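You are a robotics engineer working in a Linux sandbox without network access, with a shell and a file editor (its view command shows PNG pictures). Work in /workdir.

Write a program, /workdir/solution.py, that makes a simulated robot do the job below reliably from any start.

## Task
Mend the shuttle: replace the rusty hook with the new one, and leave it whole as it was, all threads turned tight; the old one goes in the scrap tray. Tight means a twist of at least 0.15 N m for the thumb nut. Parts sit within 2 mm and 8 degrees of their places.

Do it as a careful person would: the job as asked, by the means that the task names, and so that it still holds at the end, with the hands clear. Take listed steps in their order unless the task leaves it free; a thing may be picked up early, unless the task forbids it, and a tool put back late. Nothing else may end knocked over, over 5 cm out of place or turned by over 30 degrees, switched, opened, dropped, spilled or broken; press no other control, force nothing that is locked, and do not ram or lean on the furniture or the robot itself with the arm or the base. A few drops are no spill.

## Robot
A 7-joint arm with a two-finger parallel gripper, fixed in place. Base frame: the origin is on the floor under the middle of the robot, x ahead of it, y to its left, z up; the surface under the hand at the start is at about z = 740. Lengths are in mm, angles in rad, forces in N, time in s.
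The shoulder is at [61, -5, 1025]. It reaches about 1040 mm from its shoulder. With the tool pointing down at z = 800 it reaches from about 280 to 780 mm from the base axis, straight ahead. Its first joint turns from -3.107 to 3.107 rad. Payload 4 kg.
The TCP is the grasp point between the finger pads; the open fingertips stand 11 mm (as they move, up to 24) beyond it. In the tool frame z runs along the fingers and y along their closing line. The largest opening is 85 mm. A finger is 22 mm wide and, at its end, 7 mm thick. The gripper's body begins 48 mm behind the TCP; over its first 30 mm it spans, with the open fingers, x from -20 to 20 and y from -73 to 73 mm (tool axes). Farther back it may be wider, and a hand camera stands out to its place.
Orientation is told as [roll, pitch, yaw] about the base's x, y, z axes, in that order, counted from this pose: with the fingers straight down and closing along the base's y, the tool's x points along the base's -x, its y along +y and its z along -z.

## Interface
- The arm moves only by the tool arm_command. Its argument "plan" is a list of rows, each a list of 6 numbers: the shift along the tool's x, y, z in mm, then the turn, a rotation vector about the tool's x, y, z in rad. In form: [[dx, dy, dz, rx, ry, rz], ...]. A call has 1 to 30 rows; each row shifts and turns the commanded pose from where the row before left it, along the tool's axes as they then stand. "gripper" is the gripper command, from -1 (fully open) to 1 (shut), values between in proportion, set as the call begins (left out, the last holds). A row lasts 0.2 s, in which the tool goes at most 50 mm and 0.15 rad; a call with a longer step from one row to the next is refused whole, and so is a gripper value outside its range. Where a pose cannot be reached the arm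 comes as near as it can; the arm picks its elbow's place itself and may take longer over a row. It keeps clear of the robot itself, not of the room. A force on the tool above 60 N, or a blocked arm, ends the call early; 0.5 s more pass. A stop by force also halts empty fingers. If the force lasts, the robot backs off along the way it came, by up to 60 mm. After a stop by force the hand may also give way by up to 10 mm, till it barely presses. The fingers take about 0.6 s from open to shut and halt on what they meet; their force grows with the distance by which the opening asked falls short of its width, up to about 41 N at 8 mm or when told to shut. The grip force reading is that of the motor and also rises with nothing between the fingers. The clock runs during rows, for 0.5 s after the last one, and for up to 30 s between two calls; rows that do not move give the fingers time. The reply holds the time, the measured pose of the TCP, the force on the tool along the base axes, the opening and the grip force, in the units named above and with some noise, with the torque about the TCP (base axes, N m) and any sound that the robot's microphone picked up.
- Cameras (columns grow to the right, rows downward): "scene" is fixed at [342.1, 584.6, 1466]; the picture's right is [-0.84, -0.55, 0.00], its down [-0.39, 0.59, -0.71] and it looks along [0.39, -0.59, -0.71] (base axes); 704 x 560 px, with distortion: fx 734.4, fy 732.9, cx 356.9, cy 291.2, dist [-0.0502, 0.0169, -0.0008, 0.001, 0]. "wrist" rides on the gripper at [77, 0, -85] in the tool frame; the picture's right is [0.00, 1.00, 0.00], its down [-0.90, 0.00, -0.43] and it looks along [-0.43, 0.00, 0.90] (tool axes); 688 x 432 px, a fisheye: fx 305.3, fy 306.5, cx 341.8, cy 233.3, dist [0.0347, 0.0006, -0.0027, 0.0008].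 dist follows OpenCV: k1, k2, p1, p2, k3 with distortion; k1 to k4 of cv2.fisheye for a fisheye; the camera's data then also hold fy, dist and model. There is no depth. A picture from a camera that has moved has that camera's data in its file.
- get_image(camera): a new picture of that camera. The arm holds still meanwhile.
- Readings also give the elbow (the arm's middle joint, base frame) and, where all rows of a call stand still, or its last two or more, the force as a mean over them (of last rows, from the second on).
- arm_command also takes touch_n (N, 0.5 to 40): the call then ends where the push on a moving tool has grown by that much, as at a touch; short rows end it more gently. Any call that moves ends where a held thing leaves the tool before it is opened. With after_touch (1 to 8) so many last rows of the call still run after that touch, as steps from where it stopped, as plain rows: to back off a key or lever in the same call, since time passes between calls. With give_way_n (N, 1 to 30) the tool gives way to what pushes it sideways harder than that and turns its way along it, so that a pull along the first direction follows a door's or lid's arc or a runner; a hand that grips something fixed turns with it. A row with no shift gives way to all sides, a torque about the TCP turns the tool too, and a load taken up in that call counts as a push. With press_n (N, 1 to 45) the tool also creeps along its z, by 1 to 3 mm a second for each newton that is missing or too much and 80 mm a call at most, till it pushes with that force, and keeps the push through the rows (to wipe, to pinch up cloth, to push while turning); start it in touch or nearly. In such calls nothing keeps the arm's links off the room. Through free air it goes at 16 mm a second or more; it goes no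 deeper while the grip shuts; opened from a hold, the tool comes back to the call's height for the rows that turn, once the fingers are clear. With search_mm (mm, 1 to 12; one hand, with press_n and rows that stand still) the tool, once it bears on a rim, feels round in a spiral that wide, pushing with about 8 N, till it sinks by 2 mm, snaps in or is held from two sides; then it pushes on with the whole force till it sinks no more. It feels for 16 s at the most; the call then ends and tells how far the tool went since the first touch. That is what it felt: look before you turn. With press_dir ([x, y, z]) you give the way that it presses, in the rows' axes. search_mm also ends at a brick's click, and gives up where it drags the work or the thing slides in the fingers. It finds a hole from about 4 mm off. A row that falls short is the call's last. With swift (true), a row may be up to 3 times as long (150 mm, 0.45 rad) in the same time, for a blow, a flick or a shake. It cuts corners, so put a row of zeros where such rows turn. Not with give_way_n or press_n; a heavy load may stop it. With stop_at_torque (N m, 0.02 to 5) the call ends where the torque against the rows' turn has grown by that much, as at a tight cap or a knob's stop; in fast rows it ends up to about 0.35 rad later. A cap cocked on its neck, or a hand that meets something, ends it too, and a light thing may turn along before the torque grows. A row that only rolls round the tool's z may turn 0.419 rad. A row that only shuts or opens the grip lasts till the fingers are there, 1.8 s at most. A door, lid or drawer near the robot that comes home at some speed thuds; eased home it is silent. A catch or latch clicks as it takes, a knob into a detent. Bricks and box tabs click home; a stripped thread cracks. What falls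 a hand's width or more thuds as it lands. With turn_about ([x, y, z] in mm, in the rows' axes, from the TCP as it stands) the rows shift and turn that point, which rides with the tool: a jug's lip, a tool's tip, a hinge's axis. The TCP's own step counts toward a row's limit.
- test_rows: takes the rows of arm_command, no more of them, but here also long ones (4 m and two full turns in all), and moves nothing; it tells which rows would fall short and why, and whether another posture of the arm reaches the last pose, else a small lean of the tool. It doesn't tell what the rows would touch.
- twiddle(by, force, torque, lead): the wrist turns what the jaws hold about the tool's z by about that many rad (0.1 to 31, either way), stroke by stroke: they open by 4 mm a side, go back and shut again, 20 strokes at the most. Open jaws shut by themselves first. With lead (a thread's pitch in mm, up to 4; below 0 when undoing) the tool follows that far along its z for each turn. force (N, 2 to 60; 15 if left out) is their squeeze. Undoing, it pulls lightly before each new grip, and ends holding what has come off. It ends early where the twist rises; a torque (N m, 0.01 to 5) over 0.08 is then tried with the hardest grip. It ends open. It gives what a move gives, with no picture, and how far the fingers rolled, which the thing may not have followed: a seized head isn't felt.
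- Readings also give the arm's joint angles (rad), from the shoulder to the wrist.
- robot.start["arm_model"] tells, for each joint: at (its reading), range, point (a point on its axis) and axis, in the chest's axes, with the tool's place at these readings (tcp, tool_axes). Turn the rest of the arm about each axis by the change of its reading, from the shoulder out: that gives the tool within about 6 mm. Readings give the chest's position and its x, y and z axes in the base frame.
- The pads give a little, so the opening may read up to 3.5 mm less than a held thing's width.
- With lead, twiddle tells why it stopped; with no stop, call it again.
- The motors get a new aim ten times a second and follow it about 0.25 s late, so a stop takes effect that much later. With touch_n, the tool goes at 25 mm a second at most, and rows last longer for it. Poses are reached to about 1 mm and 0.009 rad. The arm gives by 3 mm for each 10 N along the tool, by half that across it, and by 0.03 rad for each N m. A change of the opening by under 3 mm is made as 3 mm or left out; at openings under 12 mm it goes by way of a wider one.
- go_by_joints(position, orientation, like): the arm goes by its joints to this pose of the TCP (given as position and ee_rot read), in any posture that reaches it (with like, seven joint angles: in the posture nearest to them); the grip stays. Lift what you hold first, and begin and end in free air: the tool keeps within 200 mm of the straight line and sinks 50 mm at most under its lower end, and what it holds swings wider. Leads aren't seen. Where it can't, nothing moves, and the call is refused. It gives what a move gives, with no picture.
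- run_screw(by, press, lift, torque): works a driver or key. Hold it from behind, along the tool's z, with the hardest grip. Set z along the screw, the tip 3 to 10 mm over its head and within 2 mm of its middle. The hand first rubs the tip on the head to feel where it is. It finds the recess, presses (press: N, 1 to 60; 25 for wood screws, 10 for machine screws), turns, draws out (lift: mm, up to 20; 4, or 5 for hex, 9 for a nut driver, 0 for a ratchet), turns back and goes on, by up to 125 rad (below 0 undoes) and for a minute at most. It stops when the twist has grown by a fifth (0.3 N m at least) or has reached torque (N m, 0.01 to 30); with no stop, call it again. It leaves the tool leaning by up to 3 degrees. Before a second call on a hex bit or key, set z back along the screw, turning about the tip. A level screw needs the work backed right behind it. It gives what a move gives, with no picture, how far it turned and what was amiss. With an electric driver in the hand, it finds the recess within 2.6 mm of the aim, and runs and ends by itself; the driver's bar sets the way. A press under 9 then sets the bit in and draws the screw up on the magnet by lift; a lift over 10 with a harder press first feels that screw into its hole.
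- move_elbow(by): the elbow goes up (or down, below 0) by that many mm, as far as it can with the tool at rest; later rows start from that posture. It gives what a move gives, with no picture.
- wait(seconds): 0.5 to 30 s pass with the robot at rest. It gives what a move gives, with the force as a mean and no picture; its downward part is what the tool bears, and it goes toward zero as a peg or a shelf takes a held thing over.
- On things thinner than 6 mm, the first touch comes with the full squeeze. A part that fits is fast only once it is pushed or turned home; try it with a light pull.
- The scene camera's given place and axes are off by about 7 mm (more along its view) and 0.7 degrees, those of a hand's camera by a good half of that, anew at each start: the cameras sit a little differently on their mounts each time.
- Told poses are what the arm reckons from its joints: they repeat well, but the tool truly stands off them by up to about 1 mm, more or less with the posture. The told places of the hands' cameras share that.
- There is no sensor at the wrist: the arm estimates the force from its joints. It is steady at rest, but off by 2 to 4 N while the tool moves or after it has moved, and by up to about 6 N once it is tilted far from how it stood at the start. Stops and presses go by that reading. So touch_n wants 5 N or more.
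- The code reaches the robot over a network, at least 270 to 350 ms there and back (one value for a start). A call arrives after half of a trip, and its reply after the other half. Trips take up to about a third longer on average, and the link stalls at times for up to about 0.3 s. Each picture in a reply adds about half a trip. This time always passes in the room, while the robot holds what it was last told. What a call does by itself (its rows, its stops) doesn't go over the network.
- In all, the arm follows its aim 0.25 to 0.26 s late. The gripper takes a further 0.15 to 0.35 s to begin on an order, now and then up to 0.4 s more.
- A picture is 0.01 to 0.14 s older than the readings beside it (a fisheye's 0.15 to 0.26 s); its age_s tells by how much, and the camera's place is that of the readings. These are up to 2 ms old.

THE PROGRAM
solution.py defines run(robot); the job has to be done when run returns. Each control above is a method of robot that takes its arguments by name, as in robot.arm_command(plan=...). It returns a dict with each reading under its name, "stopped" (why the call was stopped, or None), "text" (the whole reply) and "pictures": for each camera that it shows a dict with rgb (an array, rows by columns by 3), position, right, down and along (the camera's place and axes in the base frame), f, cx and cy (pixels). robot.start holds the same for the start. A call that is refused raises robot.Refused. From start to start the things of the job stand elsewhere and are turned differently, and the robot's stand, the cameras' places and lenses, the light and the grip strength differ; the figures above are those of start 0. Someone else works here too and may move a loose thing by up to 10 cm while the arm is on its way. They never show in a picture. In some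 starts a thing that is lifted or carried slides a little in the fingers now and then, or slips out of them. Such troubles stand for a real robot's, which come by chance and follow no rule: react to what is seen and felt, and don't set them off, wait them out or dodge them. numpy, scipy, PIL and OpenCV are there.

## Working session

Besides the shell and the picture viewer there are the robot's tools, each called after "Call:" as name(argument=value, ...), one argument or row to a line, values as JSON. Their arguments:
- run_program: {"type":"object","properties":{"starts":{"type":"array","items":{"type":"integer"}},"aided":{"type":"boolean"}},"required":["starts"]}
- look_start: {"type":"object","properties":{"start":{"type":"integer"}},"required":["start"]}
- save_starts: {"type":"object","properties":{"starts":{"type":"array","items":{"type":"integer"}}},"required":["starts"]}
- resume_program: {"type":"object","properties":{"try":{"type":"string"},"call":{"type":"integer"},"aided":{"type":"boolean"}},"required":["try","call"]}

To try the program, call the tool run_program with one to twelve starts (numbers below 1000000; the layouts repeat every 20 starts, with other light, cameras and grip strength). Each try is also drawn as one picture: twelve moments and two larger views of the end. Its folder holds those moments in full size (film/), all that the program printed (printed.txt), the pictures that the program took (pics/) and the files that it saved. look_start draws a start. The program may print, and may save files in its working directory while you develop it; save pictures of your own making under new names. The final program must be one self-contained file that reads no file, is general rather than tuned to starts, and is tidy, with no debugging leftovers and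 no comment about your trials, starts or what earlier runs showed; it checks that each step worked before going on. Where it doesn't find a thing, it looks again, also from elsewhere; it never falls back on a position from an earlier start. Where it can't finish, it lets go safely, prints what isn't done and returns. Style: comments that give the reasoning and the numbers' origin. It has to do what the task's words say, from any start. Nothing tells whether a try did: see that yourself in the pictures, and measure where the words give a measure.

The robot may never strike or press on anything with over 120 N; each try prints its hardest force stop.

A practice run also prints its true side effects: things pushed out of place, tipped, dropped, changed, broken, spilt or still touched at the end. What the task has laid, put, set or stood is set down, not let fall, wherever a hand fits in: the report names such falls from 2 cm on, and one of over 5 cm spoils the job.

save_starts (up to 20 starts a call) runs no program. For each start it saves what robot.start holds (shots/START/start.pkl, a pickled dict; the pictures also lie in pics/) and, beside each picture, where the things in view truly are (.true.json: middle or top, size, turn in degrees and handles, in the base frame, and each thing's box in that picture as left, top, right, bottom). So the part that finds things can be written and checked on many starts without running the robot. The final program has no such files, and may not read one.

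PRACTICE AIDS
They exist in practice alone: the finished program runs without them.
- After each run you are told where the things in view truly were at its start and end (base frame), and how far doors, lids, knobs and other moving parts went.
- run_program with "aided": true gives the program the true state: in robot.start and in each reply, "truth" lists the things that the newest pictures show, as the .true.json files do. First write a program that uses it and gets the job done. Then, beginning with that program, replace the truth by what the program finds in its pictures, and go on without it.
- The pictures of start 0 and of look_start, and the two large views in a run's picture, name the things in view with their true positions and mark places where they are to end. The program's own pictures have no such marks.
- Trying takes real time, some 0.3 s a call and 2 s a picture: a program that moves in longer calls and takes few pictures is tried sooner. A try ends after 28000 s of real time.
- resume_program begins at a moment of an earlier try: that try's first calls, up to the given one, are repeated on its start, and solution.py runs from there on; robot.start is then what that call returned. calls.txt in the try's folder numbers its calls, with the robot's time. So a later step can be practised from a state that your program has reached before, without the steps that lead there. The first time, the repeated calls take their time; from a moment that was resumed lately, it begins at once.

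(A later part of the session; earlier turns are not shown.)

View /workdir/runs/036_start120/pics/326_wrist.png

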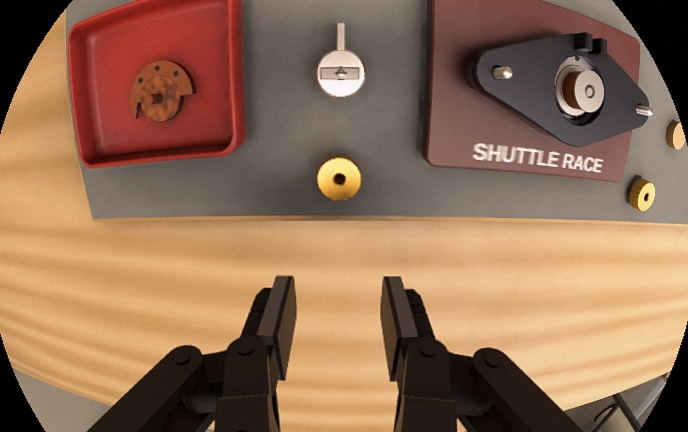

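Call:
run_program(
  starts=[124,125,126,127,128,129,130,131,132,133,134,135],
)

```text
start 124: the program ran to its end; ended at 1083 s after 455 calls; force stops 0; side effects: none; picture: runs/039_start124/film.png
truly, at the start (base frame, mm): new hook middle [654.0, -145.0, 770.0], turned -90.0 degrees; race cover middle [658.0, 5.0, 792.0], turned -90.0 degrees; bobbin holder middle [665.0, 5.0, 793.0], turned -90.0 degrees; thumb nut middle [658.0, 55.0, 797.0], turned -90.0 degrees; thumb nut middle [658.0, -45.0, 797.0], turned -90.0 degrees; rusty hook middle [662.0, 5.0, 788.0], turned -90.0 degrees; scrap top [660.0, 230.0, 757.0], turned -90.0 degrees; shuttle race middle [658.0, 5.0, 776.0], turned -90.0 degrees; shuttle repair board middle [720.0, 5.0, 750.0], turned -90.0 degrees
truly, at the end (base frame, mm): new hook middle [662.0, 5.0, 788.0], turned -89.0 degrees; race cover middle [658.0, 5.0, 792.0], turned -90.0 degrees; bobbin holder middle [666.0, 5.0, 793.0], turned -89.0 degrees; thumb nut middle [658.0, 55.0, 797.0], turned 109.0 degrees; thumb nut middle [658.0, -45.0, 797.0], turned -175.0 degrees; rusty hook middle [652.0, 225.0, 766.0], turned -89.0 degrees; scrap top [660.0, 230.0, 757.0], turned -90.0 degrees; scrap tray middle [660.0, 230.0, 764.0], turned -90.0 degrees; shuttle race middle [658.0, 5.0, 776.0], turned -90.0 degrees; shuttle repair board middle [720.0, 5.0, 750.0], turned -90.0 degrees
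Trying again: the thumb nut slipped from the fingers.
The shuttle is mended.

start 125: the program ran to its end; ended at 1094 s after 482 calls; force stops 0; side effects: none; picture: runs/039_start125/film.png
truly, at the start (base frame, mm): new hook middle [604.0, -45.0, 770.0], turned -90.0 degrees; race cover middle [608.0, 105.0, 792.0], turned -90.0 degrees; bobbin holder middle [615.0, 105.0, 793.0], turned -90.0 degrees; thumb nut middle [608.0, 155.0, 797.0], turned -90.0 degrees; thumb nut middle [608.0, 55.0, 797.0], turned -90.0 degrees; rusty hook middle [612.0, 105.0, 788.0], turned -90.0 degrees; scrap top [610.0, 330.0, 757.0], turned -90.0 degrees; shuttle race middle [608.0, 105.0, 776.0], turned -90.0 degrees
truly, at the end (base frame, mm): new hook middle [613.0, 106.0, 788.0], turned -91.0 degrees; race cover middle [609.0, 105.0, 792.0], turned -90.0 degrees; bobbin holder middle [616.0, 106.0, 793.0], turned -91.0 degrees; thumb nut middle [608.0, 155.0, 797.0], turned -179.0 degrees; thumb nut middle [608.0, 55.0, 797.0], turned 173.0 degrees; rusty hook middle [603.0, 324.0, 766.0], turned -89.0 degrees; scrap top [610.0, 330.0, 757.0], turned -90.0 degrees; scrap tray middle [610.0, 330.0, 764.0], turned -90.0 degrees; shuttle race middle [608.0, 105.0, 776.0], turned -90.0 degrees; shuttle repair board middle [670.0, 105.0, 750.0], turned -90.0 degrees
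The shuttle is mended.

start 126: the program ran to its end; ended at 1058 s after 460 calls; force stops 0; side effects: none; picture: runs/039_start126/film.png
truly, at the start (base frame, mm): new hook middle [654.0, -95.0, 770.0], turned -90.0 degrees; race cover middle [658.0, 55.0, 792.0], turned -90.0 degrees; bobbin holder middle [665.0, 55.0, 793.0], turned -90.0 degrees; thumb nut middle [658.0, 105.0, 797.0], turned -90.0 degrees; thumb nut middle [658.0, 5.0, 797.0], turned -90.0 degrees; rusty hook middle [662.0, 55.0, 788.0], turned -90.0 degrees; scrap top [660.0, 280.0, 757.0], turned -90.0 degrees
truly, at the end (base frame, mm): new hook middle [663.0, 55.0, 788.0], turned -89.0 degrees; race cover middle [659.0, 55.0, 792.0], turned -90.0 degrees; bobbin holder middle [666.0, 55.0, 794.0], turned -88.0 degrees; thumb nut middle [658.0, 105.0, 797.0], turned -180.0 degrees; thumb nut middle [658.0, 5.0, 797.0], turned 179.0 degrees; rusty hook middle [653.0, 274.0, 766.0], turned -90.0 degrees; scrap top [662.0, 280.0, 757.0], turned -90.0 degrees; scrap tray middle [662.0, 280.0, 764.0], turned -90.0 degrees; shuttle race middle [658.0, 55.0, 776.0], turned -90.0 degrees; shuttle repair board middle [720.0, 55.0, 750.0], turned -90.0 degrees
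Trying again: the bobbin holder slipped from the fingers.
The shuttle is mended.

start 127: the program ran to its end; ended at 1134 s after 503 calls; force stops 0; side effects: none; picture: runs/039_start127/film.png
truly, at the start (base frame, mm): new hook middle [604.0, -195.0, 770.0], turned -90.0 degrees; race cover middle [608.0, -45.0, 792.0], turned -90.0 degrees; bobbin holder middle [615.0, -45.0, 793.0], turned -90.0 degrees; thumb nut middle [608.0, 5.0, 797.0], turned -90.0 degrees; thumb nut middle [608.0, -95.0, 797.0], turned -90.0 degrees; rusty hook middle [612.0, -45.0, 788.0], turned -90.0 degrees; scrap top [610.0, 180.0, 757.0], turned -90.0 degrees
truly, at the end (base frame, mm): new hook middle [611.0, -45.0, 788.0], turned -89.0 degrees; race cover middle [608.0, -45.0, 792.0], turned -90.0 degrees; bobbin holder middle [614.0, -45.0, 793.0], turned -90.0 degrees; thumb nut middle [608.0, 5.0, 797.0], turned 175.0 degrees; thumb nut middle [608.0, -95.0, 797.0], turned 179.0 degrees; rusty hook middle [603.0, 177.0, 766.0], turned -90.0 degrees; scrap top [611.0, 180.0, 757.0], turned -90.0 degrees; scrap tray middle [611.0, 180.0, 764.0], turned -90.0 degrees; shuttle race middle [608.0, -45.0, 776.0], turned -90.0 degrees; shuttle repair board middle [670.0, -45.0, 750.0], turned -90.0 degrees
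Trying again: the thumb nut slipped from the fingers.
The shuttle is mended.

start 128: the program ran to its end; ended at 975 s after 414 calls; force stops 0; side effects: none; picture: runs/039_start128/film.png
truly, at the start (base frame, mm): new hook middle [704.0, -45.0, 770.0], turned -90.0 degrees; race cover middle [708.0, 105.0, 792.0], turned -90.0 degrees; bobbin holder middle [715.0, 105.0, 793.0], turned -90.0 degrees; thumb nut middle [708.0, 155.0, 797.0], turned -90.0 degrees; thumb nut middle [708.0, 55.0, 797.0], turned -90.0 degrees; rusty hook middle [712.0, 105.0, 788.0], turned -90.0 degrees; scrap top [710.0, 330.0, 757.0], turned -90.0 degrees; shuttle race middle [708.0, 105.0, 776.0], turned -90.0 degrees
truly, at the end (base frame, mm): new hook middle [712.0, 105.0, 788.0], turned -90.0 degrees; race cover middle [709.0, 105.0, 792.0], turned -90.0 degrees; bobbin holder middle [715.0, 105.0, 793.0], turned -89.0 degrees; thumb nut middle [708.0, 155.0, 797.0], turned -174.0 degrees; thumb nut middle [708.0, 55.0, 797.0], turned -170.0 degrees; rusty hook middle [704.0, 324.0, 766.0], turned -90.0 degrees; scrap top [710.0, 330.0, 757.0], turned -90.0 degrees; scrap tray middle [710.0, 330.0, 764.0], turned -90.0 degrees; shuttle race middle [708.0, 105.0, 776.0], turned -90.0 degrees; shuttle repair board middle [770.0, 105.0, 750.0], turned -90.0 degrees
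The shuttle is mended.

start 129: the program ran to its end; ended at 1061 s after 452 calls; force stops 0; side effects: none; picture: runs/039_start129/film.png
truly, at the start (base frame, mm): new hook middle [604.0, -95.0, 770.0], turned -90.0 degrees; race cover middle [608.0, 55.0, 792.0], turned -90.0 degrees; bobbin holder middle [615.0, 55.0, 793.0], turned -90.0 degrees; thumb nut middle [608.0, 105.0, 797.0], turned -90.0 degrees; thumb nut middle [608.0, 5.0, 797.0], turned -90.0 degrees; rusty hook middle [612.0, 55.0, 788.0], turned -90.0 degrees; scrap top [610.0, 280.0, 757.0], turned -90.0 degrees
truly, at the end (base frame, mm): new hook middle [611.0, 55.0, 788.0], turned -90.0 degrees; race cover middle [607.0, 55.0, 792.0], turned -90.0 degrees; bobbin holder middle [614.0, 55.0, 793.0], turned -91.0 degrees; thumb nut middle [608.0, 105.0, 797.0], turned 177.0 degrees; thumb nut middle [607.0, 5.0, 797.0], turned -173.0 degrees; rusty hook middle [602.0, 275.0, 766.0], turned -87.0 degrees; scrap top [610.0, 280.0, 757.0], turned -90.0 degrees; scrap tray middle [610.0, 280.0, 764.0], turned -90.0 degrees; shuttle race middle [607.0, 55.0, 776.0], turned -90.0 degrees; shuttle repair board middle [670.0, 55.0, 750.0], turned -90.0 degrees
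Trying again: the race cover slipped from the fingers.
The shuttle is mended.

start 130: the program ran to its end; ended at 1195 s after 470 calls; force stops 0; side effects: none; picture: runs/039_start130/film.png
truly, at the start (base frame, mm): new hook middle [754.0, -195.0, 770.0], turned -90.0 degrees; race cover middle [758.0, -45.0, 792.0], turned -90.0 degrees; bobbin holder middle [765.0, -45.0, 793.0], turned -90.0 degrees; thumb nut middle [758.0, 5.0, 797.0], turned -90.0 degrees; thumb nut middle [758.0, -95.0, 797.0], turned -90.0 degrees; rusty hook middle [762.0, -45.0, 788.0], turned -90.0 degrees; scrap top [760.0, 180.0, 757.0], turned -90.0 degrees
truly, at the end (base frame, mm): new hook middle [762.0, -45.0, 788.0], turned -88.0 degrees; race cover middle [758.0, -44.0, 792.0], turned -90.0 degrees; bobbin holder middle [765.0, -45.0, 793.0], turned -90.0 degrees; thumb nut middle [758.0, 5.0, 797.0], turned -172.0 degrees; thumb nut middle [758.0, -95.0, 797.0], turned -168.0 degrees; rusty hook middle [753.0, 177.0, 766.0], turned -89.0 degrees; scrap top [760.0, 180.0, 757.0], turned -90.0 degrees; scrap tray middle [760.0, 180.0, 764.0], turned -90.0 degrees; shuttle race middle [758.0, -45.0, 776.0], turned -90.0 degrees; shuttle repair board middle [820.0, -45.0, 750.0], turned -90.0 degrees
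The shuttle is mended.

start 131: the program ran to its end; ended at 1126 s after 469 calls; force stops 0; side effects: none; picture: runs/039_start131/film.png
truly, at the start (base frame, mm): new hook middle [654.0, -145.0, 770.0], turned -90.0 degrees; race cover middle [658.0, 5.0, 792.0], turned -90.0 degrees; bobbin holder middle [665.0, 5.0, 793.0], turned -90.0 degrees; thumb nut middle [658.0, 55.0, 797.0], turned -90.0 degrees; thumb nut middle [658.0, -45.0, 797.0], turned -90.0 degrees; rusty hook middle [662.0, 5.0, 788.0], turned -90.0 degrees; scrap top [660.0, 230.0, 757.0], turned -90.0 degrees
truly, at the end (base frame, mm): new hook middle [663.0, 5.0, 788.0], turned -91.0 degrees; race cover middle [658.0, 5.0, 792.0], turned -90.0 degrees; bobbin holder middle [666.0, 5.0, 793.0], turned -90.0 degrees; thumb nut middle [658.0, 55.0, 797.0], turned 175.0 degrees; thumb nut middle [658.0, -45.0, 797.0], turned -176.0 degrees; rusty hook middle [653.0, 226.0, 766.0], turned -90.0 degrees; scrap top [660.0, 230.0, 757.0], turned -90.0 degrees; scrap tray middle [660.0, 230.0, 764.0], turned -90.0 degrees; shuttle race middle [658.0, 5.0, 776.0], turned -90.0 degrees; shuttle repair board middle [720.0, 5.0, 750.0], turned -90.0 degrees
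Trying again: the bobbin slipped from the fingers.
Trying again: the race cover has slid in the fingers or will not go on.
The shuttle is mended.

start 132: the program ran to its end; ended at 1010 s after 423 calls; force stops 0; side effects: none; picture: runs/039_start132/film.png
truly, at the start (base frame, mm): new hook middle [604.0, -95.0, 770.0], turned -90.0 degrees; race cover middle [608.0, 55.0, 792.0], turned -90.0 degrees; bobbin holder middle [615.0, 55.0, 793.0], turned -90.0 degrees; thumb nut middle [608.0, 105.0, 797.0], turned -90.0 degrees; thumb nut middle [608.0, 5.0, 797.0], turned -90.0 degrees; rusty hook middle [612.0, 55.0, 788.0], turned -90.0 degrees; scrap top [610.0, 280.0, 757.0], turned -90.0 degrees; shuttle race middle [608.0, 55.0, 776.0], turned -90.0 degrees; scrap tray middle [610.0, 280.0, 764.0], turned -90.0 degrees; shuttle repair board middle [670.0, 55.0, 750.0], turned -90.0 degrees
truly, at the end (base frame, mm): new hook middle [613.0, 55.0, 788.0], turned -90.0 degrees; race cover middle [609.0, 55.0, 792.0], turned -90.0 degrees; bobbin holder middle [616.0, 56.0, 793.0], turned -91.0 degrees; thumb nut middle [608.0, 105.0, 797.0], turned 175.0 degrees; thumb nut middle [608.0, 5.0, 797.0], turned -177.0 degrees; rusty hook middle [603.0, 275.0, 766.0], turned -90.0 degrees; scrap top [610.0, 280.0, 757.0], turned -90.0 degrees; scrap tray middle [610.0, 280.0, 764.0], turned -90.0 degrees; shuttle race middle [608.0, 55.0, 776.0], turned -90.0 degrees; shuttle repair board middle [670.0, 55.0, 750.0], turned -90.0 degrees
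The shuttle is mended.

start 133: the program ran to its end; ended at 1022 s after 415 calls; force stops 0; side effects: none; picture: runs/039_start133/film.png
truly, at the start (base frame, mm): new hook middle [704.0, -95.0, 770.0], turned -90.0 degrees; race cover middle [708.0, 55.0, 792.0], turned -90.0 degrees; bobbin holder middle [715.0, 55.0, 793.0], turned -90.0 degrees; thumb nut middle [708.0, 105.0, 797.0], turned -90.0 degrees; thumb nut middle [708.0, 5.0, 797.0], turned -90.0 degrees; rusty hook middle [712.0, 55.0, 788.0], turned -90.0 degrees; scrap top [710.0, 280.0, 757.0], turned -90.0 degrees; shuttle race middle [708.0, 55.0, 776.0], turned -90.0 degrees
truly, at the end (base frame, mm): new hook middle [712.0, 55.0, 788.0], turned -90.0 degrees; race cover middle [708.0, 56.0, 792.0], turned -90.0 degrees; bobbin holder middle [716.0, 55.0, 793.0], turned -89.0 degrees; thumb nut middle [708.0, 105.0, 797.0], turned 178.0 degrees; thumb nut middle [708.0, 5.0, 797.0], turned -177.0 degrees; rusty hook middle [703.0, 276.0, 766.0], turned -90.0 degrees; scrap top [710.0, 280.0, 757.0], turned -90.0 degrees; scrap tray middle [710.0, 280.0, 764.0], turned -90.0 degrees; shuttle race middle [708.0, 55.0, 776.0], turned -90.0 degrees; shuttle repair board middle [770.0, 55.0, 750.0], turned -90.0 degrees
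The shuttle is mended.

start 134: the program ran to its end; ended at 1015 s after 420 calls; force stops 0; side effects: none; picture: runs/039_start134/film.png
truly, at the start (base frame, mm): new hook middle [554.0, -95.0, 770.0], turned -90.0 degrees; race cover middle [558.0, 55.0, 792.0], turned -90.0 degrees; bobbin holder middle [565.0, 55.0, 793.0], turned -90.0 degrees; thumb nut middle [558.0, 105.0, 797.0], turned -90.0 degrees; thumb nut middle [558.0, 5.0, 797.0], turned -90.0 degrees; rusty hook middle [562.0, 55.0, 788.0], turned -90.0 degrees; scrap top [560.0, 280.0, 757.0], turned -90.0 degrees; scrap tray middle [560.0, 280.0, 764.0], turned -90.0 degrees
truly, at the end (base frame, mm): new hook middle [561.0, 55.0, 788.0], turned -90.0 degrees; race cover middle [558.0, 56.0, 792.0], turned -90.0 degrees; bobbin holder middle [564.0, 55.0, 793.0], turned -91.0 degrees; thumb nut middle [557.0, 105.0, 797.0], turned 173.0 degrees; thumb nut middle [558.0, 5.0, 797.0], turned 174.0 degrees; rusty hook middle [553.0, 275.0, 766.0], turned -92.0 degrees; scrap top [560.0, 280.0, 757.0], turned -90.0 degrees; scrap tray middle [560.0, 280.0, 764.0], turned -90.0 degrees; shuttle race middle [558.0, 55.0, 776.0], turned -90.0 degrees; shuttle repair board middle [620.0, 55.0, 750.0], turned -90.0 degrees
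The shuttle is mended.

start 135: the program ran to its end; ended at 1064 s after 470 calls; force stops 0; side effects: none; picture: runs/039_start135/film.png
truly, at the start (base frame, mm): new hook middle [654.0, -195.0, 770.0], turned -90.0 degrees; race cover middle [658.0, -45.0, 792.0], turned -90.0 degrees; bobbin holder middle [665.0, -45.0, 793.0], turned -90.0 degrees; thumb nut middle [658.0, 5.0, 797.0], turned -90.0 degrees; thumb nut middle [658.0, -95.0, 797.0], turned -90.0 degrees; rusty hook middle [662.0, -45.0, 788.0], turned -90.0 degrees; scrap top [660.0, 180.0, 757.0], turned -90.0 degrees; shuttle race middle [658.0, -45.0, 776.0], turned -90.0 degrees; shuttle repair board middle [720.0, -45.0, 750.0], turned -90.0 degrees
truly, at the end (base frame, mm): new hook middle [662.0, -45.0, 788.0], turned -90.0 degrees; race cover middle [658.0, -45.0, 792.0], turned -90.0 degrees; bobbin holder middle [665.0, -45.0, 793.0], turned -91.0 degrees; thumb nut middle [658.0, 5.0, 797.0], turned 179.0 degrees; thumb nut middle [658.0, -95.0, 797.0], turned -174.0 degrees; rusty hook middle [655.0, 176.0, 766.0], turned -90.0 degrees; scrap top [660.0, 180.0, 757.0], turned -90.0 degrees; scrap tray middle [660.0, 180.0, 764.0], turned -90.0 degrees; shuttle race middle [658.0, -45.0, 776.0], turned -90.0 degrees; shuttle repair board middle [720.0, -45.0, 750.0], turned -90.0 degrees
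The shuttle is mended.
```

View /workdir/runs/039_start124/film.png

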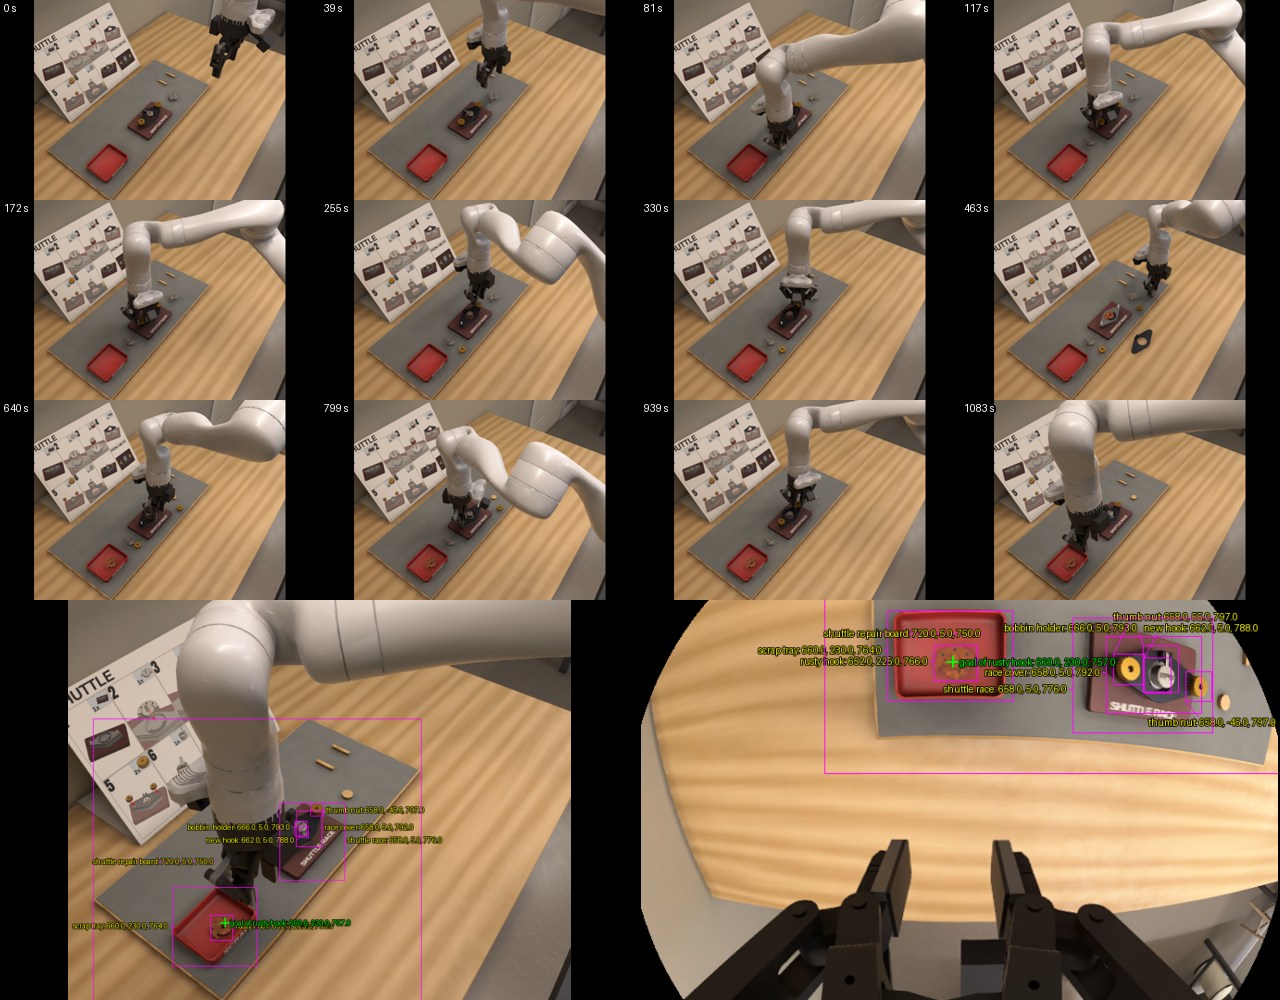

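View /workdir/runs/039_start126/film.png

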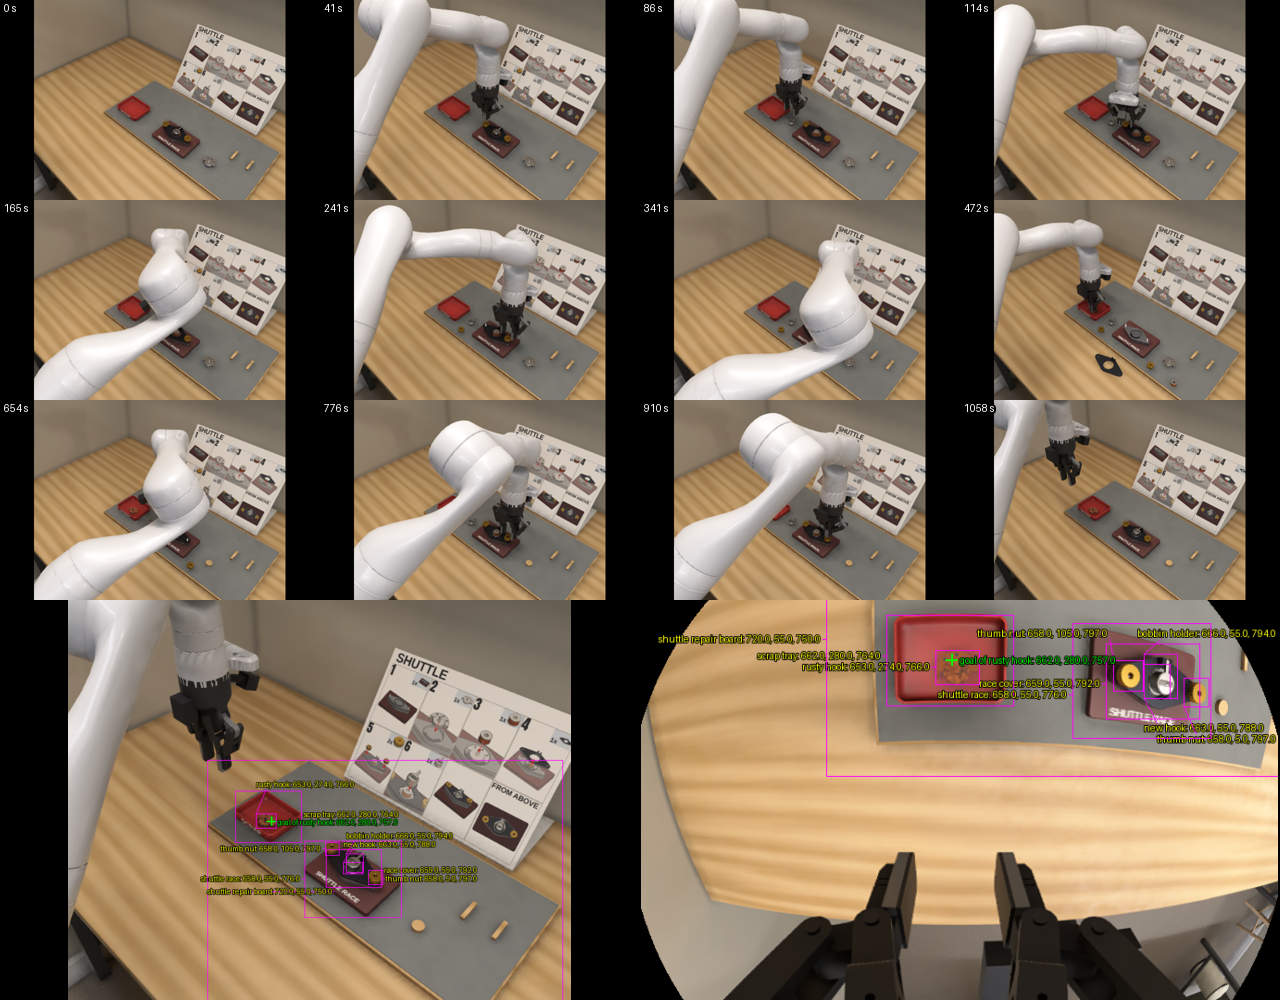

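```bash
cd /workdir && cmp solution.py dev/final_v27.py && cmp solution.py runs/039_start135/solution.py && echo "final file = tested file"; grep -nE "open\(|pickle|truth|imwrite|\.save\(|np\.load" solution.py; cat runs/036_start*/printed.txt runs/039_start*/printed.txt | sed -E 's/the (thumb nut|race cover|bobbin holder|bobbin|rusty hook|new hook)/PART/' | sort | uniq -c
```

```text
final file = tested file
     24 The shuttle is mended.
      5 Trying again: PART has slid in the fingers or will not go on.
      7 Trying again: PART slipped from the fingers.
```

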